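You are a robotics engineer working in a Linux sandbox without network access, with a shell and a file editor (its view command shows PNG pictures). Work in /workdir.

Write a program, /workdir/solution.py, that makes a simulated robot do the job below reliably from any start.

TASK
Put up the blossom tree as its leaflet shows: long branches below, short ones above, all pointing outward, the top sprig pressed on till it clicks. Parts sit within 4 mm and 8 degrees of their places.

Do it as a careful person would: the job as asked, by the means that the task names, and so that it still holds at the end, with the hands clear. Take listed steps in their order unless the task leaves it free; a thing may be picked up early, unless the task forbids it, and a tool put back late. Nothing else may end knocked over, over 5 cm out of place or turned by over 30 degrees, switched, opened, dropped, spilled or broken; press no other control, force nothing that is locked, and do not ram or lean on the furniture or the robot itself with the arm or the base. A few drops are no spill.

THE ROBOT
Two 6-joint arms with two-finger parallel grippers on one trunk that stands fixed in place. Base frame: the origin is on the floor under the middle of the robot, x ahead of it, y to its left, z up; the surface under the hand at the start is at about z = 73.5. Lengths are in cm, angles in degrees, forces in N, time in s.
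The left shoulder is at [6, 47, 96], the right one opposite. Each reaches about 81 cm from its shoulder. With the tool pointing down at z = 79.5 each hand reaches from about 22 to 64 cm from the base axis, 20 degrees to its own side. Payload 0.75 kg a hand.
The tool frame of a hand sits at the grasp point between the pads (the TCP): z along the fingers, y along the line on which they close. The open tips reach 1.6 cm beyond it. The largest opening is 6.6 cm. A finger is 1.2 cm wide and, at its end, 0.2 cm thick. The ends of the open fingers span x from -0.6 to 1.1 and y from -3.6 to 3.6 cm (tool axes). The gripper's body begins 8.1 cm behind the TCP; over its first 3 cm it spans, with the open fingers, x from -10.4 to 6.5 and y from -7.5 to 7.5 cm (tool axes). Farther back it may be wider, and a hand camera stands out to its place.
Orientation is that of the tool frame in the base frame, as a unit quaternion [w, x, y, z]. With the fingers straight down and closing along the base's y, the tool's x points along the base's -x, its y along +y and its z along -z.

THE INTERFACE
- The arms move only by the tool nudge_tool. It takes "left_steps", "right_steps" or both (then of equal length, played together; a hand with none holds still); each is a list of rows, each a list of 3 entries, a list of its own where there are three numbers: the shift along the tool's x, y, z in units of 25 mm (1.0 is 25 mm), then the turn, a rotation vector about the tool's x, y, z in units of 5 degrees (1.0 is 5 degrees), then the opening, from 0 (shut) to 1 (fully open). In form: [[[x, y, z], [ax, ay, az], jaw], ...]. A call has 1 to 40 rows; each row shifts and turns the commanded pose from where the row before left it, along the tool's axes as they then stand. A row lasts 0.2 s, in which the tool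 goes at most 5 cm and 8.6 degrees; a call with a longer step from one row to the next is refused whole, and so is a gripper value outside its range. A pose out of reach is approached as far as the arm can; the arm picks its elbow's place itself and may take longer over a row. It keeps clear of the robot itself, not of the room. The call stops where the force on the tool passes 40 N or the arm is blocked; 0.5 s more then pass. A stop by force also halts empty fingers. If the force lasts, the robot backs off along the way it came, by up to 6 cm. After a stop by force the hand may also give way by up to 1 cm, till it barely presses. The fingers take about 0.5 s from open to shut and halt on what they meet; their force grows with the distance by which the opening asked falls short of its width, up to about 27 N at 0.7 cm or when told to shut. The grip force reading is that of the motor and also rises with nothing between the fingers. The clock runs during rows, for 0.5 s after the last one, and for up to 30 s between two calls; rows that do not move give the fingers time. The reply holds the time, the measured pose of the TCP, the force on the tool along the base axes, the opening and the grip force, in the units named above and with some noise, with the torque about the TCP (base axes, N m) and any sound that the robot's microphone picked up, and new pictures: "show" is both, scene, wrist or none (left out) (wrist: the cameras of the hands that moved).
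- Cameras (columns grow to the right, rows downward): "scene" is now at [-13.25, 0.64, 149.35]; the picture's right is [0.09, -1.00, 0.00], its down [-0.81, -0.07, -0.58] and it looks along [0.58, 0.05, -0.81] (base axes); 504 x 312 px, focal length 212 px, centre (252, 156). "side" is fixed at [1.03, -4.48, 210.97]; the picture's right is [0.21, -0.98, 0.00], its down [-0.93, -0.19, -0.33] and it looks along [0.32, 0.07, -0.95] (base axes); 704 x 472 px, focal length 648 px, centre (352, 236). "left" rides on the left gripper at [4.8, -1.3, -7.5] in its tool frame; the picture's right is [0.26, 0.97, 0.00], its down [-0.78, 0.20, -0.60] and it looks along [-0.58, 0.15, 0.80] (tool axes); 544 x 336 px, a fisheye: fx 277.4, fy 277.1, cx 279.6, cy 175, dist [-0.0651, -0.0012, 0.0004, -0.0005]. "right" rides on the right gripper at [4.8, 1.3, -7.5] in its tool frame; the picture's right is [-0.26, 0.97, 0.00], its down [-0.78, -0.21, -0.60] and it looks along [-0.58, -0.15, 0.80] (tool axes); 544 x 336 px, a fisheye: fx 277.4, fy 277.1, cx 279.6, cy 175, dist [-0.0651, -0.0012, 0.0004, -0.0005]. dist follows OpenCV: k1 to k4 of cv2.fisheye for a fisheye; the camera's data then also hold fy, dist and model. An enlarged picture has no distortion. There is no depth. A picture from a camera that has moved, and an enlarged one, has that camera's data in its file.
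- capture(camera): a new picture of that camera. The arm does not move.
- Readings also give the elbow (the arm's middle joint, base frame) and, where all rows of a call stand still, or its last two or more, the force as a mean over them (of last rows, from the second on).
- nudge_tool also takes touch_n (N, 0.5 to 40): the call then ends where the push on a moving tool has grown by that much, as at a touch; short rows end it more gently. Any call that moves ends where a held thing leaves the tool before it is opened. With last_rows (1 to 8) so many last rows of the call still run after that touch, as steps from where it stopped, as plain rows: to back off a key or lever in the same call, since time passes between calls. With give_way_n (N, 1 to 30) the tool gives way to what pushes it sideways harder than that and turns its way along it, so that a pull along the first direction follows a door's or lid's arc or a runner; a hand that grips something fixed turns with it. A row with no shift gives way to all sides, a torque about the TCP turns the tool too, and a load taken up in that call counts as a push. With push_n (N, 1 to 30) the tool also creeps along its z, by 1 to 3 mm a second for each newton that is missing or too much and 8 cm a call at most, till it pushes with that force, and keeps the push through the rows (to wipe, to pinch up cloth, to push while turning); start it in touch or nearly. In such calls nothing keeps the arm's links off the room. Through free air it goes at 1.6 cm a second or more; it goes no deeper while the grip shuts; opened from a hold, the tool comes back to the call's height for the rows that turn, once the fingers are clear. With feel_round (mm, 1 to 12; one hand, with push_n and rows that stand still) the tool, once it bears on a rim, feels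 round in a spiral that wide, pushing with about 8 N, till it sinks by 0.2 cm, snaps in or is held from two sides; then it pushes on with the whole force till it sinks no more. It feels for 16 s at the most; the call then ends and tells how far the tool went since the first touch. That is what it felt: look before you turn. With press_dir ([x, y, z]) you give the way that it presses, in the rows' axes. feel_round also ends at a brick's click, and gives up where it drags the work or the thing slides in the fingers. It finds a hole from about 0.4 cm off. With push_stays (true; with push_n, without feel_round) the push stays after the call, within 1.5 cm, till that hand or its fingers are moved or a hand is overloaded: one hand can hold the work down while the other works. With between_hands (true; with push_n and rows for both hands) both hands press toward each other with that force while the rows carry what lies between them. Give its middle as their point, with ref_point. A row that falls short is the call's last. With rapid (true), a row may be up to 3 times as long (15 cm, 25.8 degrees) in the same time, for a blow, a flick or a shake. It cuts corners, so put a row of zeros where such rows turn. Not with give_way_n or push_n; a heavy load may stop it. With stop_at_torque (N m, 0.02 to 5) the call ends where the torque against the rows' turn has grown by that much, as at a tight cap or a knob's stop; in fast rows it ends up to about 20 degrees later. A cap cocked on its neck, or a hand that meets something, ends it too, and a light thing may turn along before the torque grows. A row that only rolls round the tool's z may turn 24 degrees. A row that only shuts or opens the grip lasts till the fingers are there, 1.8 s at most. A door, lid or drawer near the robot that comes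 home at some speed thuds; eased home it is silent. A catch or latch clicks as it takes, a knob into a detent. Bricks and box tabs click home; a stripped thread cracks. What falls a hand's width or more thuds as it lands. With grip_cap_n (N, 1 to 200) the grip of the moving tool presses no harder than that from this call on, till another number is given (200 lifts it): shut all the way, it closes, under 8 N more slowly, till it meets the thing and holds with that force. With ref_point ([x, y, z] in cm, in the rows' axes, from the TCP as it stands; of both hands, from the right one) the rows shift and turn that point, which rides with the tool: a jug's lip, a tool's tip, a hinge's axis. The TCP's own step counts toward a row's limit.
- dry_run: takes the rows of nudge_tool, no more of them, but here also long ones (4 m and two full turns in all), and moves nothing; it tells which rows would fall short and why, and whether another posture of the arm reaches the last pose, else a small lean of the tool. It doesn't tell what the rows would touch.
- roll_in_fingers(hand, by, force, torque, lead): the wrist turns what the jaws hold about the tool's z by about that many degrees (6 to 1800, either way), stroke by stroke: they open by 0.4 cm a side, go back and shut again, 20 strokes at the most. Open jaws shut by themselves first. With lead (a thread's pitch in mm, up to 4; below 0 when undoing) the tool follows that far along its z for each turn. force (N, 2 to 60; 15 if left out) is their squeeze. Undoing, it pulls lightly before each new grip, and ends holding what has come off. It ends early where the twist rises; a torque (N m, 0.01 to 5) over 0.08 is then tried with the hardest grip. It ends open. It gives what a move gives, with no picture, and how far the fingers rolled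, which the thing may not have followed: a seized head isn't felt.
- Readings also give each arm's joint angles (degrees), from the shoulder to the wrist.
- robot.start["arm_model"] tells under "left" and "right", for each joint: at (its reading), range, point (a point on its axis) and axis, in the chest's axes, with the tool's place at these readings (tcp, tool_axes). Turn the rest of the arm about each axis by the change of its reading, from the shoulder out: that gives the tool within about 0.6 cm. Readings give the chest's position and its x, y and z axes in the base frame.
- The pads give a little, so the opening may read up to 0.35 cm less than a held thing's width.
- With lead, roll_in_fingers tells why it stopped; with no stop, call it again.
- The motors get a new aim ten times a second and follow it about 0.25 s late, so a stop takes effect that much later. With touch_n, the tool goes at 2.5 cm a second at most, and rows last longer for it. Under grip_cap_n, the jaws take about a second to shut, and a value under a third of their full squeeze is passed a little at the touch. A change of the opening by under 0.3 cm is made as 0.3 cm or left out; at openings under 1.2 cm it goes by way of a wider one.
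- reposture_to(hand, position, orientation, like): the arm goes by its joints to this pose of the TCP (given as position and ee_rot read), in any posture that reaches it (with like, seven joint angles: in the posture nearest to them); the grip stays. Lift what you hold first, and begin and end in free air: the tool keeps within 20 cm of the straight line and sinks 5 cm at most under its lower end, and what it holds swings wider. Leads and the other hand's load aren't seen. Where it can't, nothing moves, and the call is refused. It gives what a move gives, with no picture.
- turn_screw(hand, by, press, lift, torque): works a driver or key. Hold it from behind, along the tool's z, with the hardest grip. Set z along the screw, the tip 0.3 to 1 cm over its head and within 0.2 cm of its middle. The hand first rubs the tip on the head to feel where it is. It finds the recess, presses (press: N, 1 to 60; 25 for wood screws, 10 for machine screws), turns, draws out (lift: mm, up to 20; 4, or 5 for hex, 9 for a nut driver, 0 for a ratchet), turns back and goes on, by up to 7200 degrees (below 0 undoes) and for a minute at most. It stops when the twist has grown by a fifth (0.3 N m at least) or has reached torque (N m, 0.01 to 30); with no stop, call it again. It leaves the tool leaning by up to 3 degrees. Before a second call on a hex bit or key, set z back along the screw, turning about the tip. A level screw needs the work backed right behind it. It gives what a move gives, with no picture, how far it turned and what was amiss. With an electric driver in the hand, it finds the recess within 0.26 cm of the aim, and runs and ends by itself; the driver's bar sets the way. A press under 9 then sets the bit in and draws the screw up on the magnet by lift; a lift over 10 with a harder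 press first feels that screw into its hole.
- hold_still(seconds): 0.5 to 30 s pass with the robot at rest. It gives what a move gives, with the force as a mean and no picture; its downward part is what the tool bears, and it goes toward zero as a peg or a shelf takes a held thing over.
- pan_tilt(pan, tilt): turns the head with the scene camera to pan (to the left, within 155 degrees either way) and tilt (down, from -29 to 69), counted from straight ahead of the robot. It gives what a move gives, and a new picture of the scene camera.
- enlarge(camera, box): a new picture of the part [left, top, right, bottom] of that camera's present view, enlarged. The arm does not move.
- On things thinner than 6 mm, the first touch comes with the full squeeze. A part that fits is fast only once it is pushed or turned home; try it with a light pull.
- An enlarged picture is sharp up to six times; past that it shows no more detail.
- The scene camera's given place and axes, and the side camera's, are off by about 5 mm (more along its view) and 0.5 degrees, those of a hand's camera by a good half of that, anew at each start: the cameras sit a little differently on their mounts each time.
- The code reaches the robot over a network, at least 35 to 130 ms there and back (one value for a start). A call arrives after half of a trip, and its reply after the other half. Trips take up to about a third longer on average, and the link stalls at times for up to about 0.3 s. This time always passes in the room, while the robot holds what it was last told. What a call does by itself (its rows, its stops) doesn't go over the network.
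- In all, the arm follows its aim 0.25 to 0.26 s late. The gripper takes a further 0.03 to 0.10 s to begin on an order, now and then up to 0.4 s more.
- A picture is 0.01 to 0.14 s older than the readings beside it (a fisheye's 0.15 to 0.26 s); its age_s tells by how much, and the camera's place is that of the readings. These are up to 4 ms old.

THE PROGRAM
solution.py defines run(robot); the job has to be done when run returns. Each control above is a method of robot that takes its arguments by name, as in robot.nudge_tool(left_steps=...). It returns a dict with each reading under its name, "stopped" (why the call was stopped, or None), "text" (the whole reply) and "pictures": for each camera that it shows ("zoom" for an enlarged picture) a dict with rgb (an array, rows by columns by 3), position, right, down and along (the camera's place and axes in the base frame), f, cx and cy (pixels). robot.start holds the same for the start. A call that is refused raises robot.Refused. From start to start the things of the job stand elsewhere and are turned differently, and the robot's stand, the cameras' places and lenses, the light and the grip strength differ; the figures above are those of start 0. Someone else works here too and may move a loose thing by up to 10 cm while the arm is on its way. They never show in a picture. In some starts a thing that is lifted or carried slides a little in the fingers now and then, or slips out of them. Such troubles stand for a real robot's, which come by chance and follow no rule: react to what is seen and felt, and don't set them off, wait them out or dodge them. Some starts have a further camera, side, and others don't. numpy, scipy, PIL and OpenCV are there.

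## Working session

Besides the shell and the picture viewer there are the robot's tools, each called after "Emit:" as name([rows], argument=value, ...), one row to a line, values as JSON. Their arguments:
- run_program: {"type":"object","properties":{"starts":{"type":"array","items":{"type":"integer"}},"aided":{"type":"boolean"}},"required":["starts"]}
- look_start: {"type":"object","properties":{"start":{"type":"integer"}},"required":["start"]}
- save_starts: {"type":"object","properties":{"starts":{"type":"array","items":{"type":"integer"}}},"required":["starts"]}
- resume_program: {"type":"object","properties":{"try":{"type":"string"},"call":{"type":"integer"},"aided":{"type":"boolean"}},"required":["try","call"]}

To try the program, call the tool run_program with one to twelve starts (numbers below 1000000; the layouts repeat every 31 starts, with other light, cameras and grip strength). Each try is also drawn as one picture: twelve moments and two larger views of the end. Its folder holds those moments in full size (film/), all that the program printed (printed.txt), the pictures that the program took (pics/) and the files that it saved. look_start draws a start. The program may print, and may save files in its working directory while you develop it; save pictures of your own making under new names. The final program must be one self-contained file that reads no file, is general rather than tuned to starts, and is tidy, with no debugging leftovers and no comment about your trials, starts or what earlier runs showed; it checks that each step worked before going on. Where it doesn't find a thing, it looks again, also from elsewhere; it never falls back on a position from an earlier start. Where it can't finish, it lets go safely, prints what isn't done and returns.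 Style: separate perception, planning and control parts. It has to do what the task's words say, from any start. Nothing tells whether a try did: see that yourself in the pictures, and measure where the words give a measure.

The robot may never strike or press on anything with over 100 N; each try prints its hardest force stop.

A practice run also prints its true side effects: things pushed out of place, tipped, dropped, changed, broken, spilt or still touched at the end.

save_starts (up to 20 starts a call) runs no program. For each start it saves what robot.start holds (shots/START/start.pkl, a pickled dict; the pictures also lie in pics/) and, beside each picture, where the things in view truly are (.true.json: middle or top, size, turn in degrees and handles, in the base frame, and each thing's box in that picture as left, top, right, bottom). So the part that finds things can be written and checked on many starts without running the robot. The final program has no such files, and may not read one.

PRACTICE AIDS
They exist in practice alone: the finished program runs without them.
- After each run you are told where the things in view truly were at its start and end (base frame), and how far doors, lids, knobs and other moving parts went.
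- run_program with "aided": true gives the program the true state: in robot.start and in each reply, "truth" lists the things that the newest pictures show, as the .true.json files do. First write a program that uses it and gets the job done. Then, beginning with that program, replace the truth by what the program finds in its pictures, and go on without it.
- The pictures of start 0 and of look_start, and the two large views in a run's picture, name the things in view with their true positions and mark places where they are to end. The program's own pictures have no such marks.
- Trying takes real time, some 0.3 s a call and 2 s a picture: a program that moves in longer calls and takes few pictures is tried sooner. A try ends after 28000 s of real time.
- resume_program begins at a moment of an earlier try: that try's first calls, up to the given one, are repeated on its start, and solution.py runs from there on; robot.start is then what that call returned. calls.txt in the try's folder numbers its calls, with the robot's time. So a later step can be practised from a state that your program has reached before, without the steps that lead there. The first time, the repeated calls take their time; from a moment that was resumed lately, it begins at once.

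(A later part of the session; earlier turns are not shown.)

View /tmp/m.png

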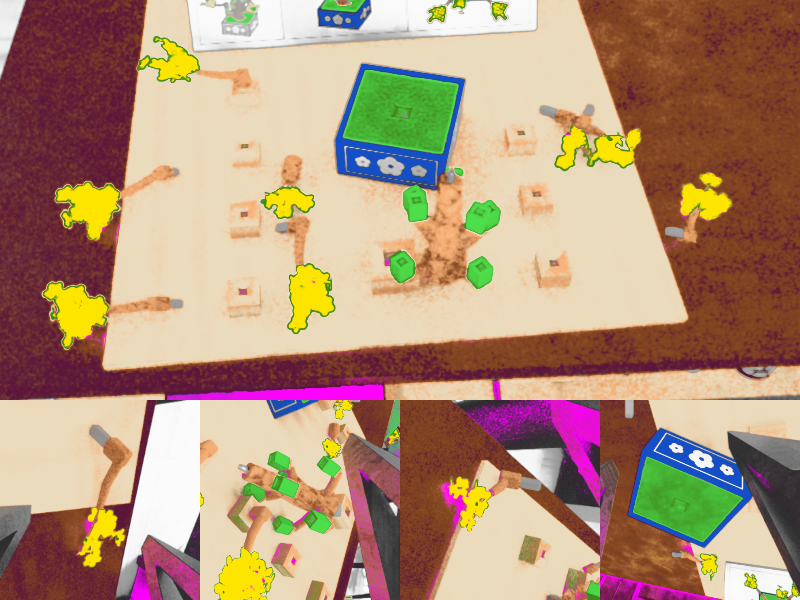

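```bash
cd /workdir; ls; ls src dev runs; wc -l src/*.py
```

```text
dev
pics
runs
shots
solution.py
src
start0
dev:
__pycache__
armdata0.pkl
base.py
branch_fit.pkl
cal1.py
cal2.py
cal3.py
cal4.py
collect1.py
data.py
fit0.pkl
mont.py
shape0.py
trunk_fit.pkl
v0.pkl
v0c.pkl
v1.pkl
vis.py

runs:
002_start0
003_start0
004_start0
005_start1
006_start2
006_start3
006_start4
007_start2
007_start3
008_start13
009_start1
009_start10
009_start12
009_start16
009_start17
009_start19
009_start4
009_start7

src:
__pycache__
a_math.py
b_arm.py
c_shapes.py
d_models.py
e_kit.py
f_vision.py
g_world.py
h_motion.py
k_control.py
  102 src/a_math.py
   68 src/b_arm.py
  116 src/c_shapes.py
  127 src/d_models.py
   69 src/e_kit.py
  199 src/f_vision.py
  138 src/g_world.py
  121 src/h_motion.py
  108 src/k_control.py
 1048 total
```

```bash
cd /workdir; cat src/a_math.py src/b_arm.py src/c_shapes.py
```

```text
import numpy as np
import cv2
from scipy import ndimage
from scipy.spatial.transform import Rotation

UP = np.array([0.0, 0.0, 1.0])


def unit(v):
    v = np.asarray(v, float)
    return v / np.maximum(np.linalg.norm(v, axis=-1, keepdims=True), 1e-12)


def norm(v):
    return float(np.linalg.norm(v))


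def pose(R=None, p=None):
    T = np.eye(4)
    if R is not None:
        T[:3, :3] = R
    if p is not None:
        T[:3, 3] = p
    return T


def shift(x=0.0, y=0.0, z=0.0):
    return pose(p=[x, y, z])


def rot(v):
    return Rotation.from_rotvec(v).as_matrix()


def rotvec(R):
    return Rotation.from_matrix(R).as_rotvec()


def spin(axis, angle):
    """Rotation matrix, or a stack of them, about a coordinate axis; radians."""
    angle = np.asarray(angle, float)
    i, j = (axis + 1) % 3, (axis + 2) % 3
    R = np.zeros(angle.shape + (3, 3))
    R[..., axis, axis] = 1
    R[..., i, i] = R[..., j, j] = np.cos(angle)
    R[..., j, i] = np.sin(angle)
    R[..., i, j] = -R[..., j, i]
    return R


def turn(axis, degrees):
    return pose(spin(axis, np.radians(degrees)))


def inv(T):
    R = np.swapaxes(T[..., :3, :3], -1, -2)
    out = np.zeros_like(T)
    out[..., :3, :3] = R
    out[..., :3, 3] = -(R @ T[..., :3, 3:])[..., 0]
    out[..., 3, 3] = 1
    return out


def apply(T, X):
    """Points X carried by the pose T, or by each of a stack of poses."""
    X = np.asarray(X, float)
    if T.ndim == 2:
        return X @ T[:3, :3].T + T[:3, 3]
    return X @ np.swapaxes(T[..., :3, :3], -1, -2) + T[..., None, :3, 3]


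def frame(p, z, x_hint):
    z = unit(z)
    x = unit(np.asarray(x_hint, float) - z * np.dot(x_hint, z))
    return pose(np.c_[x, np.cross(z, x), z], p)


def apart(A, B, at=(0, 0, 0)):
    """Distance (cm) at a point of the frames, and angle (degrees), between two poses."""
    return norm(apply(A, at) - apply(B, at)), np.degrees(norm(rotvec(A[:3, :3].T @ B[:3, :3])))


def blend(A, B, t):
    return pose(A[:3, :3] @ rot(t * rotvec(A[:3, :3].T @ B[:3, :3])), A[:3, 3] + t * (B[:3, 3] - A[:3, 3]))


def moved(T, step, about):
    """T shifted by step[:3] and turned by the rotation vector step[3:] about a point."""
    R = rot(step[3:])
    return pose(R @ T[:3, :3], R @ (T[:3, 3] - about) + about + step[:3])


def wrap(angle):
    return (angle + np.pi) % (2 * np.pi) - np.pi


def yaw_of(T):
    return np.degrees(np.arctan2(T[1, 0], T[0, 0]))


def tilt_of(T):
    return np.degrees(np.arccos(np.clip(T[2, 2], -1, 1)))
from a_math import *

HANDS = ("left", "right")
OTHER = {"left": "right", "right": "left"}
SIDE = {"left": 1.0, "right": -1.0}
SHOULDER = {hand: np.array([6.0, 47.0 * SIDE[hand], 96.0]) for hand in HANDS}
UPPER_ARM, FOREARM, WRIST_TO_TCP, KINK = np.hypot(30, 5.96), 30.0, 19.97, np.arctan2(5.96, 30)
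JOINT_LOW = np.radians([-170, -99, 24, -169, -99, -169])
JOINT_HIGH = np.radians([170, 65, 165, 169, 120, 169])
FULL_OPENING = 6.6


def chain(hand, q):
    """Tool pose, joint axes and points on them, for one or many sets of joint angles."""
    q, s = np.asarray(q, float), -SIDE[hand]
    A = spin(2, s * q[..., 0])
    B = A @ spin(1, q[..., 1] + q[..., 2])
    C = B @ spin(2, s * q[..., 3])
    R = C @ spin(1, q[..., 4]) @ spin(2, s * q[..., 5])
    elbow = SHOULDER[hand] + UPPER_ARM * (A @ spin(1, q[..., 1] + KINK))[..., 2]
    wrist = elbow + FOREARM * B[..., 2]
    T = np.zeros(q.shape[:-1] + (4, 4))
    T[..., :3, :3], T[..., :3, 3], T[..., 3, 3] = R, wrist + WRIST_TO_TCP * R[..., 2], 1
    shoulder = np.broadcast_to(SHOULDER[hand], elbow.shape)
    axes = np.stack([s * A[..., 2], A[..., 1], A[..., 1], s * B[..., 2], C[..., 1], s * R[..., 2]], -2)
    return T, axes, np.stack([shoulder, shoulder, elbow, wrist, wrist, wrist], -2)


def forward(hand, q):
    return chain(hand, q)[0]


def jacobian(hand, q, point):
    """Shift of a point that rides on the tool, and turn of the tool, for each joint."""
    _, axes, points = chain(hand, q)
    return np.c_[np.cross(axes, point - points), axes].T


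def inverse(hand, T):
    """Both wrist postures (axis -2) for one or many tool poses; out of reach, the elbow is straight."""
    s = -SIDE[hand]
    w = T[..., :3, 3] - WRIST_TO_TCP * T[..., :3, 2] - SHOULDER[hand]
    heading = np.arctan2(w[..., 1], w[..., 0])
    bend = np.arccos(np.clip(((w * w).sum(-1) - UPPER_ARM ** 2 - FOREARM ** 2) / (2 * UPPER_ARM * FOREARM), -1, 1))
    lean = (np.arctan2(np.hypot(w[..., 0], w[..., 1]), w[..., 2])
            - np.arctan2(FOREARM * np.sin(bend), UPPER_ARM + FOREARM * np.cos(bend)))
    M = np.swapaxes(spin(2, heading) @ spin(1, lean + bend), -1, -2) @ T[..., :3, :3]
    q = np.stack([s * heading, lean - KINK, bend + KINK, s * np.arctan2(M[..., 1, 2], M[..., 0, 2]),
                  np.arccos(np.clip(M[..., 2, 2], -1, 1)), s * np.arctan2(M[..., 2, 1], -M[..., 2, 0])], -1)
    return np.stack([q, wrap(q * [1, 1, 1, 1, -1, 1] + [0, 0, 0, np.pi, 0, np.pi])], -2)


def nearest_posture(hand, T, like):
    """The joint angles for tool poses T that lie nearest to the angles `like`."""
    like = np.asarray(like)[..., None, :]
    both = like + wrap(inverse(hand, T) - like)
    cost = np.abs(both - like).sum(-1)
    return np.where((cost[..., 0] <= cost[..., 1])[..., None], both[..., 0, :], both[..., 1, :])


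def in_range(q):
    return ((q > JOINT_LOW) & (q < JOINT_HIGH)).all(-1)


def camera_mount(hand):
    """Where a hand's camera nominally sits in the tool frame."""
    s = SIDE[hand]
    return frame([4.8, -1.28 * s, -7.48], [-0.5776, 0.153 * s, 0.8018], [0.2566 * s, 0.9665, 0])
from functools import cached_property, lru_cache
from b_arm import *


def block(centre, half, radius=0.0, stuff=None, R=None):
    """A box of that half size whose edges are rounded."""
    return pose(R, centre), np.maximum(np.array(half, float) - radius, 0), radius, stuff


def rod(a, b, radius, stuff=None):
    a, b = np.array(a, float), np.array(b, float)
    return frame((a + b) / 2, b - a, [0.3, 0.8, 0.5]), np.array([0, 0, norm(b - a) / 2]), radius, stuff


def ball(centre, radius, stuff=None):
    return pose(p=centre), np.zeros(3), radius, stuff


class Shape:
    """A rough body, made of rounded boxes, for clearances and lines of sight."""

    def __init__(self, pieces):
        self.pieces = pieces
        frames = np.array([piece[0] for piece in pieces])
        half = np.array([piece[1] for piece in pieces])
        radius = np.array([piece[2] for piece in pieces])
        self.local = np.swapaxes(inv(frames)[:, :3], 0, 1).astype(np.float32)
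        self.half, self.radius = half.T[..., None].astype(np.float32), radius[:, None].astype(np.float32)
        reach = (np.abs(frames[:, :3, :3]) @ half[..., None])[..., 0] + radius[:, None]
        self.low, self.high = (frames[:, :3, 3] - reach).min(0), (frames[:, :3, 3] + reach).max(0)
        self.middle = (self.low + self.high) / 2

    def distances(self, X):
        """Signed distance from each piece (rows) to each point (columns)."""
        d = np.abs(self.local[..., :3] @ X.T.astype(np.float32) + self.local[..., 3:]) - self.half
        inside = np.minimum(d.max(0), 0)
        return np.sqrt(np.square(np.maximum(d, 0, out=d), out=d).sum(0)) + inside - self.radius

    def distance(self, X):
        return np.concatenate([self.distances(X[i:i + 4000]).min(0) for i in range(0, max(len(X), 1), 4000)])

    @cached_property
    def balls(self):
        """Balls (x, y, z, radius) that fill the shape."""
        out = []
        for T, half, radius, _ in self.pieces:
            core, size = half - half.min(), radius + half.min()
            steps = [np.linspace(-h, h, 1 + int(np.ceil(2 * h / max(1.3 * size, 0.4)))) for h in core]
            out += [[*apply(T, p), size] for p in grid(*steps)]
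            if half.min() > 0.2:
                out += [[*apply(T, p), radius] for p in grid(*np.c_[-half, half])]
        return np.array(out)


def grid(*axes):
    return np.stack(np.meshgrid(*axes, indexing="ij"), -1).reshape(-1, len(axes))


def carry(T, balls):
    """Balls carried by a pose, or by each of a stack of poses."""
    X = apply(T, balls[:, :3])
    return np.concatenate([X, np.broadcast_to(balls[:, 3:], X.shape[:-1] + (1,))], -1)


def clearance(things, balls, enough=3.0):
    """Least gap, up to `enough`, between the things (shape, pose) and each set of balls (last but one axis)."""
    flat = np.ascontiguousarray(balls.reshape(-1, 4).T, dtype=np.float32)
    gap = np.full(flat.shape[1], enough, np.float32)
    for shape, T in things:
        middle = apply(T, shape.middle).astype(np.float32)
        reach = (np.abs(T[:3, :3]) @ (shape.high - shape.middle) + enough).astype(np.float32)
        near = np.flatnonzero(np.abs(flat[2] - middle[2]) - flat[3] < reach[2])
        for axis in (1, 0):
            near = near[np.abs(flat[axis, near] - middle[axis]) - flat[3, near] < reach[axis]]
        if len(near):
            gap[near] = np.minimum(gap[near], shape.distance(apply(inv(T), flat[:3, near].T)) - flat[3, near])
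    return gap.reshape(balls.shape[:-1]).min(-1)


def in_sight(things, eyes, X, skip=0.45):
    """Whether nothing stands between each eye and each point; the last `skip` cm before a point don't count."""
    ray = eyes[..., None, :] - X
    length = np.linalg.norm(ray, axis=-1, keepdims=True)
    along = np.minimum(skip + np.cumsum(np.linspace(0, 1.5, 32))[:, None], length[..., None, :] - 1.6)
    points = X[..., None, :] + (ray / length)[..., None, :] * along
    return clearance(things, np.concatenate([points, np.zeros_like(along)], -1), 0.1) > 0.05


@lru_cache(maxsize=None)
def gripper_shape(hand, millimetres):
    """The hand in its tool frame, with the fingers that far apart."""
    pieces = [block([-0.1, 0, -8.4], [2.9, 7.6, 1.3], 0.8), block([-0.8, 0, -11.3], [3.0, 2.4, 2.0], 1.0),
              block([-8.0, 0, -11.3], [3.0, 2.7, 2.5], 1.2), block([-4.0, 0, -13.0], [3.0, 2.0, 1.5], 1.4),
              rod([0, 0, -15.5], [0, 0, -20], 3.8), ball([5.0, -1.4 * SIDE[hand], -7.9], 1.4),
              rod([4.6, -1.2 * SIDE[hand], -9.0], [2.0, 0, -11.0], 0.9)]
    for side in (-1, 1):
        for z in (1.5, 1.2, 0.85, 0.4, -0.15, -0.85, -1.7, -2.7, -3.9):
            back = 1.6 - z
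            radius = 0.1 + back / 6.3
            y, x = side * (millimetres / 20 + radius + 0.05 * max(-z, 0)), 0.6 + 0.35 * back - radius
            pieces.append(rod([-x, y, z], [x, y, z], radius))
        pieces.append(block([0, side * (millimetres / 20 + 1.3), -6.0], [2.0, 1.3, 1.3], 1.1))
    return Shape(pieces)


def gripper(hand, opening):
    return gripper_shape(hand, int(round(10 * opening)))


def arm_balls(hand, q):
    """Balls along the upper arm and the forearm."""
    points = chain(hand, q)[2]
    shoulder, elbow, wrist = (points[..., i:i + 1, :] for i in (0, 2, 3))
    X = np.concatenate([shoulder + (elbow - shoulder) * np.linspace(0.4, 1, 4)[:, None],
                        elbow + (wrist - elbow) * np.linspace(0.15, 0.9, 7)[:, None]], -2)
    return np.concatenate([X, np.broadcast_to(np.r_[[6.5] * 4, [4.0] * 7][:, None], X.shape[:-1] + (1,))], -1)
```

```bash
cd /workdir; cat src/d_models.py src/e_kit.py src/f_vision.py
```

```text
from c_shapes import *

PAINTS = ("bark", "peg", "bloom", "socket", "moss", "glaze", "holder", "board", "table", "finger", "paper", "hole")


def square(half, z, half_y=None, corner=0.0):
    """A ring of points round a rectangle, with rounded corners if wanted."""
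    half_y = half if half_y is None else half_y
    return np.array([[sx * (half - corner) + corner * np.cos(a), sy * (half_y - corner) + corner * np.sin(a), z]
                     for k, (sx, sy) in enumerate([(1, 1), (-1, 1), (-1, -1), (1, -1)])
                     for a in np.radians(90 * k + np.array([0, 30, 60, 90] if corner else [0]))])


def circle(radius, z, count=16):
    a = np.arange(count) * 2 * np.pi / count
    return np.c_[radius * np.cos(a), radius * np.sin(a), np.full(count, z)]


class Solid:
    """An exact convex body, lofted through rings of points: its planes, and its edges with the planes beside them."""

    def __init__(self, rings, paint, creases=True, traced=True, at=np.eye(4)):
        rings = np.array([apply(at, ring) for ring in rings])
        m, n = rings.shape[:2]
        points, sides, planes = rings.reshape(-1, 3), {}, []
        faces = [[i * n + j, i * n + (j + 1) % n, i * n + n + (j + 1) % n, i * n + n + j] for i in range(m - 1) for j in range(n)]
        for face in faces + [list(range(n)), list(range(m * n - n, m * n))]:
            P = points[face]
            normal = unit(np.cross(P - P.mean(0), np.roll(P, -1, 0) - P.mean(0)).sum(0))
            normal *= np.sign(normal @ (P.mean(0) - points.mean(0)))
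            for a, b in zip(face, face[1:] + face[:1]):
                sides.setdefault((min(a, b), max(a, b)), []).append(len(planes))
            planes.append(np.r_[normal, -normal @ P.mean(0)])
        self.planes, self.paint = np.array(planes), PAINTS.index(paint)
        self.ends, self.beside = points[np.array(list(sides))], self.planes[np.array(list(sides.values()))]
        self.creased = ((self.beside[:, 0, :3] * self.beside[:, 1, :3]).sum(1) < 0.5) & creases
        self.traced, self.sunk = traced, False


class Hollow(Solid):
    """A square mouth in a top face: its lower edge shows where the wall faces the eye, else its upper edge."""

    def __init__(self, upper, lower, depth, paint, at):
        super().__init__([square(lower, -depth), square(upper, 0)], paint, at=at)
        walls, top, height = -self.planes[:4], self.planes[-1], apply(inv(at), self.ends)[..., 2]
        upper_edges, lower_edges = (height > -1e-6).all(1), (height < -1e-6).all(1)
        self.ends = np.r_[self.ends[upper_edges], self.ends[lower_edges]]
        wall = walls[np.abs(self.ends.mean(1) @ walls[:, :3].T + walls[:, 3]).argmin(1)]
        self.beside = np.stack([wall, np.r_[[top] * 4, wall[4:]]], 1)
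        self.creased, self.sunk, self.planes = np.arange(8) >= 4, True, self.planes[:0]


def limb(path, radii, paint="bark", **options):
    """Round solids along a bent line."""
    path = np.array(path, float)
    along = unit(np.diff(path, axis=0))
    along = unit(np.r_[along[:1], along[:-1] + along[1:], along[-1:]])
    rings = [apply(frame(p, z, [0.3, 0.9, 0.01]), circle(r, 0)) for p, z, r in zip(path, along, radii)]
    return [Solid(rings[i:i + 2], paint, creases=False, **options) for i in range(len(path) - 1)]


def sphere_points(count):
    k = np.arange(count) + 0.5
    z, a = 1 - 2 * k / count, k * np.pi * (3 - 5 ** 0.5)
    return np.c_[np.sqrt(1 - z * z) * np.cos(a), np.sqrt(1 - z * z) * np.sin(a), z]


class Model:
    """A thing of the kit: exact solids for tracing edges, and a rough painted shape for all else."""
    SIDES = sphere_points(160)

    def __init__(self, name, solids, pieces, mark=None, cell=0.3):
        self.name, self.shape, self.mark, self.cell = name, Shape(pieces), mark, cell
        traced = [s for s in solids if s.traced]
        self.ends, self.beside, self.creased = (np.concatenate([getattr(s, key) for s in traced]) for key in ("ends", "beside", "creased"))
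        self.paint, self.sunk = (np.concatenate([[getattr(s, key)] * len(s.ends) for s in traced]) for key in ("paint", "sunk"))
        planes = [s.planes for s in solids if len(s.planes)]
        self.planes, self.first = np.concatenate(planes), np.cumsum([0] + [len(p) for p in planes[:-1]])
        if mark:
            balls = Shape([piece for piece in pieces if piece[3] == mark]).balls
            self.heart = np.average(balls[:, :3], 0, balls[:, 3] ** 2)

    def outline(self, eye, spacing):
        """Points on the edges that an eye sees: place, direction, outward side (zero on a crease) and paint."""
        front = self.beside @ np.r_[eye, 1] > 0
        rim = front[:, 0] != front[:, 1]
        edges = np.flatnonzero(rim | (front.all(1) & self.creased))
        lengths = np.linalg.norm(self.ends[edges, 1] - self.ends[edges, 0], axis=1)
        marks = np.arange(spacing / 2, lengths.sum(), spacing)
        k = np.searchsorted(np.cumsum(lengths), marks)
        edges, t = edges[k], (np.cumsum(lengths)[k] - marks) / lengths[k]
        along = self.ends[edges, 1] - self.ends[edges, 0]
        X = self.ends[edges, 0] + along * t[:, None]
        rate = (X - eye).astype(np.float32) @ self.planes[:, :3].T.astype(np.float32)
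        cut = -(self.planes @ np.r_[eye, 1]).astype(np.float32) / np.where(rate == 0, 1e-9, rate)
        enter = np.maximum.reduceat(np.where(rate < 0, cut, 0), self.first, 1)
        leave = np.minimum.reduceat(np.where(rate >= 0, cut, 9), self.first, 1)
        slack = np.where(self.sunk[edges], 0.9, 0.03) / np.linalg.norm(X - eye, axis=1)
        seen = ~((enter < leave - 1e-4) & (enter < 1 - slack[:, None])).any(1)
        outward = self.beside[edges, :, :3].sum(1) * (rim & ~self.sunk)[edges, None]
        return X[seen], unit(along[seen]), outward[seen], self.paint[edges[seen]]

    @cached_property
    def looks(self):
        """For each side that it may be seen from: points, and their colour layers and weights, on it and just beside it."""
        shape, cell, random = self.shape, self.cell, np.random.default_rng(1)
        X = grid(*[np.arange(a - cell, b + cell, cell * 0.6) for a, b in zip(shape.low, shape.high)])
        X = X[np.abs(shape.distance(X) + 0.3 * cell) < 0.42 * cell]
        paints = np.array([PAINTS.index(piece[3]) for piece in shape.pieces])[shape.distances(X).argmin(0)]
        count, out = 130, []
        for side in self.SIDES:
            F = frame(shape.middle, side, [0.6, 0.7, 0.1])
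            Y = apply(inv(F), X)
            corner = Y[:, :2].min(0) - 3 * cell
            spot = np.round((Y[:, :2] - corner) / cell).astype(int)
            nearest, order = np.full(spot.max(0) + 4, -1), np.argsort(Y[:, 2])
            nearest[tuple(spot[order].T)] = order
            depth, source = ndimage.distance_transform_edt(nearest < 0, return_indices=True)
            cells = np.argwhere((depth == 0) | ((depth > 1.2) & (depth < 2.3)))
            owner, beside = nearest[tuple(source[:, cells[:, 0], cells[:, 1]])], depth[tuple(cells.T)] > 0
            weight = np.where(paints[owner] == PAINTS.index("bloom"), 0.45, np.where(paints[owner] == PAINTS.index("peg"), 2.0, 1.0))
            layer = paints[owner] + len(PAINTS) * beside
            order = np.argsort(layer, kind="stable")
            picked = order[np.searchsorted(np.cumsum(weight[order]), (np.arange(count) + random.random(count)) * weight.sum() / count)]
            points = apply(F, np.c_[corner + cells * cell, Y[owner, 2]][picked])
            out.append((points, layer[picked], weight.sum() * cell ** 2 / count))
        return tuple(np.array(column, np.float32) for column in zip(*out))
from d_models import *

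TABLE_TOP, BOARD_TOP = 73.5, 74.4
BOARD_HALF = (31.0, 27.5)
PEG_LENGTH, TRUNK_PEG, TRUNK_TOP, MOSS_TOP = 2.0, 2.9, 15.5, 5.0
SOCKETS = [turn(2, angle) @ shift(radius, 0, top) for angle, radius, top in
           [(45, 5, 8.3), (135, 5, 7.5), (225, 5, 8.5), (315, 5, 7.7), (0, 2.9, 12.7), (110, 2.9, 13.5), (-110, 2.9, 13.1)]]
P = dict(pw=5.85, ph=5.4, rw=5.42, mz=5.0, hw=.8, hW=1.0, hc=.2,
         tp=2.9, tw=.72, tt=.55, tc=.25, fr=2.0, br=1.5, bz=4.5, mr=1.35, sh=2.1,
         hx=-25.6, hs=9.2, hy=14.5, sx=-24.7, ss=8.5, sy=-15.5, hh=2.2, hb=1.52, hi=.43, hI=.55, tx=-23.5, ty=0, tb=2.25, th=2.9, ti=.78, tI=.95, bx=31, by=27.5,
         gw=.4, gl=2.0, gt=.277, gc=.24, kx=.7, ky=.7, kh=2.2, kc=.31, z0=1.6, lx1=2.6, lz1=1.81, lx2=5.0, lz2=2.6, x1=1.48, z1=1.82, x2=2.75, z2=2.6, r0=.55, r1=.5, r2=.4,
         cr=1.05, cr1=1.05, ch=2.2, cr2=.4, ch2=3.0)
BLOOM = dict(long=[(7.6, 0, 3.8, 2.3)], short=[(4.2, 0, 4.2, 1.9)], sprig=[(-1.2, 0, 5.2, 1.1), (1.2, 0, 5.2, 1.1), (0, 0, 6, 1.1)])


def pot_model(p=P):
    solids = [Solid([square(p['pw'], 0), square(p['pw'], p['ph'])], "glaze"),
              Hollow(p['rw'], p['rw'] - 1e-3, p['ph'] - p['mz'], "glaze", shift(z=p['ph'])), Hollow(p['hW'], p['hw'], p['hc'], "moss", shift(z=p['mz']))]
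    pieces = [block([0, 0, 2.6], [5.85, 5.85, 2.6], 0.1, "glaze"), block([0, 0, 4.9], [5.4, 5.4, 0.5], 0.1, "moss")]
    return Model("pot", solids, pieces, "moss", 0.5)


def trunk_model(p=P):
    solids = [Solid([square(p['tt'], 0), square(p['tw'], p['tc']), square(p['tw'], p['tp'])], "peg"),
              Solid([circle(p['fr'], p['tp']), circle(p['br'], p['bz'])], "bark"),
              Solid([circle(p['br'], p['bz']), circle(1.17, 12)], "bark", traced=False),
              Solid([circle(1.17, 12, 20), circle(1.05, 15.5, 20)], "bark"),
              Solid([circle(0.4, 15.5), circle(0.4, 16.39), circle(0.28, 16.7)], "peg", creases=False)]
    pieces = [block([0, 0, 1.45], [0.72, 0.72, 1.45], 0.1, "peg"), block([0, 0, 3.5], [1.8, 1.8, 0.6], 0.6, "bark"),
              rod([0, 0, 4.5], [0, 0, 8], 1.5, "bark"), rod([0, 0, 8], [0, 0, 12], 1.25, "bark"), rod([0, 0, 12], [0, 0, 14.6], 1.1, "bark"),
              block([0, 0, 15.0], [0.85, 0.85, 0.5], 0.4, "bark"), rod([0, 0, 15.5], [0, 0, 16.3], 0.4, "peg")]
    for T in SOCKETS:
        root = np.r_[0.2 * T[:2, 3], T[2, 3] - 4.2]
        solids += [Solid([square(0.728, -p['sh']), square(0.728, 0)], "socket", at=T), Hollow(0.536, 0.42, 0.125, "socket", T)]
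        solids += limb([root, apply(T, [0, 0, -2.7])], [0.7, 0.6], traced=False)
        pieces += [block(apply(T, [0, 0, -1.05]), [0.73, 0.73, 1.05], 0.1, "socket", T[:3, :3]), rod(root, apply(T, [0, 0, -2.7]), 0.65, "bark")]
    return Model("trunk", solids, pieces, "socket", 0.4)


def branch_model(name, p=P):
    k = 'l' * (name == 'long'); c = p['kc']
    path = [[0.2, 0, p['z0']], [p[k + 'x1'], 0, p[k + 'z1']], [p[k + 'x2'], 0, p[k + 'z2']]]
    bevel = [(0, 0.95), (0.134, 0.5), (0.5, 0.134), (1, 0)]
    rings = [(c * a, c * b) for a, b in bevel] + [(p['kh'] - c * a, c * b) for a, b in bevel[::-1]]
    solids = [Solid([square(p['gt'], -p['gl']), square(p['gw'], p['gc'] - p['gl']), square(p['gw'], 0)], "peg"),
              Solid([square(p['kx'] - i, z, p['ky'] - i, c - i + 1e-3) for z, i in rings], "bark", creases=False)] + limb(path, [p['r0'], p['r1'], p['r2']])
    pieces = [block([0, 0, -0.95], [0.4, 0.4, 1.05], 0.1, "peg"), block([0, 0, 1.1], [0.7, 0.7, 1.1], 0.3, "bark"),
              rod(path[0], path[1], 0.53, "bark"), rod(path[1], path[2], 0.45, "bark")]
    return Model(name, solids, pieces + [ball(b[:3], b[3], "bloom") for b in BLOOM[name]], "bloom")


def sprig_model(p=P):
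    solids = [Solid([circle(p['cr'], 0, 24), circle(p['cr1'], p['ch'], 24), circle(p['cr2'], p['ch2'], 24)], "bark")]
    pieces = [rod([0, 0, 1.05], [0, 0, 1.8], 1.05, "bark"), block([0, 0, 0.4], [0.8, 0.8, 0.4], 0.25, "bark"), rod([0, 0, 2.6], [0, 0, 3.6], 0.4, "bark")]
    return Model("sprig", solids, pieces + [ball(b[:3], b[3], "bloom") for b in BLOOM["sprig"]], "bloom")


def board_model(p=P):
    holders = ([(p['hx'] + p['hs'] * k, p['hy'], p['hb'], p['hh'], p['hi'], p['hI']) for k in range(4)] + [(p['sx'] + p['ss'] * k, p['sy'], p['hb'], p['hh'], p['hi'], p['hI']) for k in range(3)]
               + [(p['tx'], p['ty'], p['tb'], p['th'], p['ti'], p['tI'])])
    solids = [Solid([square(p['bx'], -0.9, p['by']), square(p['bx'], 0, p['by'])], "board", creases=False)]
    pieces = [block([0, 0, -2], [31, 27.5, 2], 0, "board")]
    for x, y, half, height, bore, mouth in holders:
        solids += [Solid([square(half, 0), square(half, height)], "holder", at=shift(x, y)), Hollow(mouth, bore, mouth - bore, "holder", shift(x, y, height))]
        pieces.append(block([x, y, height / 2], [half, half, height / 2], 0, "holder"))
    return Model("board", solids, pieces)


POT, TRUNK, LONG, SHORT, SPRIG, BOARD = pot_model(), trunk_model(), branch_model("long"), branch_model("short"), sprig_model(), board_model()
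from e_kit import *

RANDOM = np.random.default_rng(0)
# For each paint: mean and spread of hue ln(RB/GG), warmth ln(R/B) and lightness ln(G), with the board at BOARD_TINT.
BOARD_TINT = np.array([0.23, -0.37, 4.75])
COLOURS = {"bark": (0.03, 0.78, 3.95, 0.06, 0.15, 0.4), "peg": (-0.02, 0.15, 4.45, 0.05, 0.14, 0.4), "bloom": (-1.1, 1.7, 4.4, 0.35, 0.25, 0.6),
           "socket": (-0.9, 0.4, 4.5, 0.25, 0.2, 0.5), "moss": (-0.95, 0.75, 4.3, 0.25, 0.2, 0.35), "glaze": (0.35, -0.5, 3.9, 0.2, 0.3, 0.4),
           "holder": (-0.05, 0.72, 4.5, 0.04, 0.13, 0.4), "board": (-0.14, 0.62, 4.7, 0.04, 0.08, 0.3), "table": (0.25, 0.72, 3.95, 0.07, 0.15, 0.25),
           "finger": (0.0, 0.05, 3.4, 0.06, 0.18, 0.45), "paper": (-0.02, 0.08, 5.2, 0.05, 0.1, 0.2), "hole": (0.0, 0.5, 2.4, 0.3, 0.5, 0.4)}
CLOSE_ENOUGH = 0.045


def sample(image, uv):
    uv = uv.astype(np.float32, copy=False)
    return cv2.remap(image, uv[..., 0], uv[..., 1], cv2.INTER_LINEAR, borderMode=cv2.BORDER_REPLICATE)


def tints(rgb):
    L = np.log(rgb.astype(np.float32) + 4)
    return np.stack([L[..., 0] - L[..., 1], L[..., 2] - L[..., 1], L[..., 1]], -1)


def board_tint(rgb):
    """The colour of the board in a picture, or None if it shows little of it."""
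    t = tints(cv2.blur(rgb, (5, 5))[::4, ::4]).reshape(-1, 3)
    hue = t[:, 0] + t[:, 1]
    board = (hue < -0.04) & (hue > -0.3) & (t[:, 0] > 0.04) & (t[:, 1] < -0.18) & (t[:, 2] > 4.1)
    return np.median(t[board], 0) if board.mean() > 0.2 else None


class View:
    """A pinhole picture, with the chance of each paint at each pixel."""

    def __init__(self, picture, camera, tint, distance, joints):
        self.rgb, self.camera, self.joints = picture["rgb"], camera, joints
        self.f, self.centre = picture["f"], np.array([picture["cx"], picture["cy"]]) - 0.5
        self.given = frame(picture["position"], picture["along"], picture["right"])
        self.size, self.scale = np.array(self.rgb.shape[1::-1]), self.f / distance
        self.smooth = cv2.GaussianBlur(self.rgb.astype(np.float32), (0, 0), 0.8)
        self.shrink = min(1.0, 14 / self.scale)
        small = cv2.resize(self.smooth, None, fx=self.shrink, fy=self.shrink, interpolation=cv2.INTER_AREA)
        r, b, light = np.moveaxis(tints(small) - (tint - BOARD_TINT).astype(np.float32), -1, 0)
        features = np.maximum(r + b, -1.3), np.minimum(r - b, 1.8), light
        chance = np.empty((len(PAINTS),) + r.shape, np.float32)
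        for k, paint in enumerate(PAINTS):
            mean, spread = np.reshape(COLOURS[paint], (2, 3)).astype(np.float32)
            miss = sum(((x - m) / s) ** 2 for x, m, s in zip(features, mean, spread))
            chance[k] = (1 + miss / 8) ** -5.5 / spread.prod()
        self.chance = chance / chance.sum(0)
        self.layers = {}

    def pixel(self, X):
        return self.centre + self.f * X[..., :2] / np.maximum(X[..., 2:], 1)

    def ray(self, uv):
        return np.concatenate([(uv - self.centre) / self.f, np.ones_like(uv[..., :1])], -1)

    def holds(self, uv, margin=3):
        return ((uv > margin) & (uv < self.size - 1 - margin)).all(-1)

    def layer(self, paint):
        return self.chance[PAINTS.index(paint)]

    def read(self, stack, layer, uv):
        """Values from a stack of maps, each point from its own layer."""
        spot = np.clip((uv + 0.5) * np.float32(self.shrink) - 0.5, 0, np.array(stack.shape[:0:-1], np.float32) - 1)
        spot[..., 1] += layer * stack.shape[1]
        return sample(stack.reshape(-1, stack.shape[2]), spot)

    def evidence(self, blur):
        """Maps of how well each pixel suits a point of each paint, then a point beside that paint."""
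        if blur not in self.layers:
            chance = self.chance.copy()
            chance[PAINTS.index("bark")] += 0.4 * self.layer("holder") + 0.3 * self.layer("table")
            chance[PAINTS.index("socket")] += 0.5 * self.layer("moss")
            chance[PAINTS.index("moss")] += 0.5 * self.layer("socket")
            chance[PAINTS.index("glaze")] += 0.5 * (self.layer("peg") + self.layer("paper"))
            hidden = self.layer("finger") + 0.6 * self.layer("bloom") + 0.6 * self.layer("hole")
            stack = np.concatenate([np.minimum(2 * chance - 1 + hidden, 1), -chance])
            stack[:, [0, -1]] = stack[:, :, [0, -1]] = 0
            for k in np.flatnonzero(np.arange(len(stack)) % len(PAINTS) <= PAINTS.index("glaze")):
                stack[k, 1:-1, 1:-1] = cv2.GaussianBlur(stack[k], (0, 0), blur * self.scale * self.shrink)[1:-1, 1:-1]
            self.layers[blur] = stack
        return self.layers[blur]

    def cover(self, shape, T):
        """Take the pixels of a thing already known, at the pose T in the camera's frame, out of the search."""
        mask = np.zeros(self.chance.shape[1:], np.uint8)
        for *centre, radius in carry(T, shape.balls):
            spot = (self.pixel(np.array(centre)) + 0.5) * self.shrink - 0.5
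            if centre[2] > 3:
                cv2.circle(mask, np.round(spot).astype(int).tolist(), int((radius + 0.25) * self.f / centre[2] * self.shrink), 1, -1)
        mask = mask > 0
        for k in range(PAINTS.index("glaze") + 1):
            self.layer("finger")[mask] += self.chance[k][mask]
            self.chance[k][mask] = 0
        self.layers = {}

    def edges(self, model, T, reach):
        """Seek the model's outline near where the pose T puts it: points, edge pixels, normals, found, and fit to look at."""
        spacing = 3.0 / self.scale
        X, along, outward, paint = model.outline(inv(T)[:3, 3], spacing)
        uv = self.pixel(apply(T, X))
        keep = self.holds(uv, 5) & (apply(T, X)[:, 2] > 3)
        X, along, outward, paint, uv = X[keep], along[keep], outward[keep], paint[keep], uv[keep]
        if not len(X):
            return X, uv, uv, keep[:0], keep[:0]
        tangent = unit(self.pixel(apply(T, X + 0.01 * along)) - uv)
        normal = tangent[:, ::-1] * [-1, 1]
        out = np.sign(((self.pixel(apply(T, X + 0.01 * outward)) - uv) * normal).sum(1))
        normal *= np.where(out < 0, -1, 1)[:, None]
        s = np.arange(-reach - 1, reach + 1.01, 0.5)
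        spots = uv[:, None] + normal[:, None] * s[:, None]
        profile = sum(sample(self.smooth, spots + k * tangent[:, None]) for k in (-1.5, 0, 1.5)) / 3
        slope = (profile[:, 2:] - profile[:, :-2]) / (profile.mean((1, 2))[:, None, None] + 10)
        grey = slope.mean(2)
        strength = np.sqrt(grey ** 2 + 4 * ((slope - grey[..., None]) ** 2).sum(2))
        a, b, c, s, spots = strength[:, :-2], strength[:, 1:-1], strength[:, 2:], s[2:-2], spots[:, 2:-2]
        aside = normal[:, None] * max(2.0, 0.1 * self.scale)
        inner, outer = (self.read(self.evidence(0.03), paint[:, None] + len(PAINTS), spots + k * aside) for k in (-1, 1))
        suits = np.where(out[:, None] == 0, -np.minimum(inner, outer), -inner * (1 + 0.5 * outer))
        screen = (self.layer("finger") + self.layer("bloom"))[None]
        hidden = np.maximum(*(self.read(screen, 0, spots + k * aside) for k in (-1, 1))) > 0.5
        score = ((b > a) & (b >= c) & (b > 0.025) & ~hidden) * np.minimum(b, 0.15) * (0.15 + suits) * np.exp(-(s / reach) ** 2)
        i, k = np.arange(len(X)), score.argmax(1)
        offset = s[k] + 0.25 * np.clip((a - c)[i, k] / np.minimum((a - 2 * b + c)[i, k], -1e-9), -2, 2)
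        return X, uv + normal * offset[:, None], normal, (score[i, k] > 0) & (suits[i, k] > 0.08), ~hidden[:, len(s) // 2]


def agreement(model, shots, T, blur):
    """How well (cm2) the colours in the shots (view, camera pose) suit the model at each pose of a stack."""
    points, layers, weights = model.looks
    total = np.zeros(len(T))
    for view, camera in shots:
        for first in range(0, len(T), 3000):
            M = (inv(camera) @ T[first:first + 3000]).astype(np.float32)
            toward = -(apply(M, [model.shape.middle]) @ M[:, :3, :3])[:, 0]
            side = (toward @ model.SIDES.T).argmax(1)
            X = points[side] @ np.swapaxes(M[:, :3, :3], 1, 2) + M[:, None, :3, 3]
            uv = view.centre.astype(np.float32) + np.float32(view.f) * X[..., :2] / np.maximum(X[..., 2:], 1)
            total[first:first + 3000] += view.read(view.evidence(blur), layers[side], uv).sum(1) * weights[side]
    return total / len(shots)


def jiggle(T, about, steps):
    """Each pose shifted and turned, about a point of the thing, by its row of steps."""
    out, pivot = T.copy(), apply(T, [about])[:, 0]
    out[:, :3, :3] = rot(steps[:, 3:]) @ T[:, :3, :3]
    out[:, :3, 3] = pivot + steps[:, :3] - out[:, :3, :3] @ about
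    return out


def distinct(model, T, score, count, gap):
    """The best poses that differ from each other."""
    order = np.argsort(-score)[:40 * count]
    marks = apply(T[order], model.shape.middle + 4 * np.eye(3) - 1).reshape(len(order), -1)
    kept, open_ = [], np.ones(len(order), bool)
    while open_.any() and len(kept) < count:
        kept.append(open_.argmax())
        open_ &= np.abs(marks - marks[kept[-1]]).max(1) > gap
    return order[kept]


def climb(model, shots, T, prior, spread=(0.5, 0.5, 0.5, 0.15, 0.15, 0.15), keep=24):
    """From a stack of guesses to the few poses, best first, that the colours and the prior like most."""
    score = agreement(model, shots, T, 0.4) + prior(T)
    for size, blur, count in ((1, 0.4, keep), (0.7, 0.4, keep), (0.5, 0.15, keep // 2), (0.3, 0.15, keep // 3), (0.2, 0.15, 5), (0.12, 0.15, 4)):
        T = T[distinct(model, T, score, count, 1.2)]
        for _ in range(2):
            steps = RANDOM.normal(size=(len(T), 40, 6)) * spread * size
            steps[:, 0] = 0
            tried = jiggle(np.repeat(T, 40, 0), model.shape.middle, steps.reshape(-1, 6))
            scores = (agreement(model, shots, tried, blur) + prior(tried)).reshape(len(T), 40)
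            T, score = tried.reshape(-1, 40, 4, 4)[np.arange(len(T)), scores.argmax(1)], scores.max(1)
    order = distinct(model, T, score, 4, 1.2)
    return T[order], score[order]


@lru_cache(maxsize=None)
def all_turns():
    """Orientations about 14 degrees apart."""
    poles = np.array([frame(np.zeros(3), z, [0.6, 0.7, 0.1]) for z in sphere_points(200)])
    return (poles[:, None] @ np.array([turn(2, a) for a in np.arange(0, 360, 15)])).reshape(-1, 4, 4)


def patches(shots, paint, X, size, count):
    """The points, among X, round which all shots that cover them show most of a paint."""
    share, covered = np.ones(len(X)), np.zeros(len(X))
    for view, camera in shots:
        uv = view.pixel(apply(inv(camera), X))
        dense = cv2.GaussianBlur(view.layer(paint), (0, 0), size * view.scale * view.shrink)
        hidden = cv2.GaussianBlur(view.layer("finger"), (0, 0), size * view.scale * view.shrink)
        value = np.concatenate([view.read((dense + 0.12 * hidden)[None], 0, part[None])[0] for part in np.array_split(uv, 1 + len(X) // 30000)])
        share, covered = share * np.where(view.holds(uv), value, 0.1), covered + view.holds(uv)
    share, found = share ** (1 / len(shots)) * (covered > 0), []
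    while len(found) < count and share.max() > 0.14:
        found.append(X[share.argmax()])
        share[np.linalg.norm((X - found[-1]) * [1, 1, 0.6], axis=1) < 2.6 * size] = 0
    return found
```

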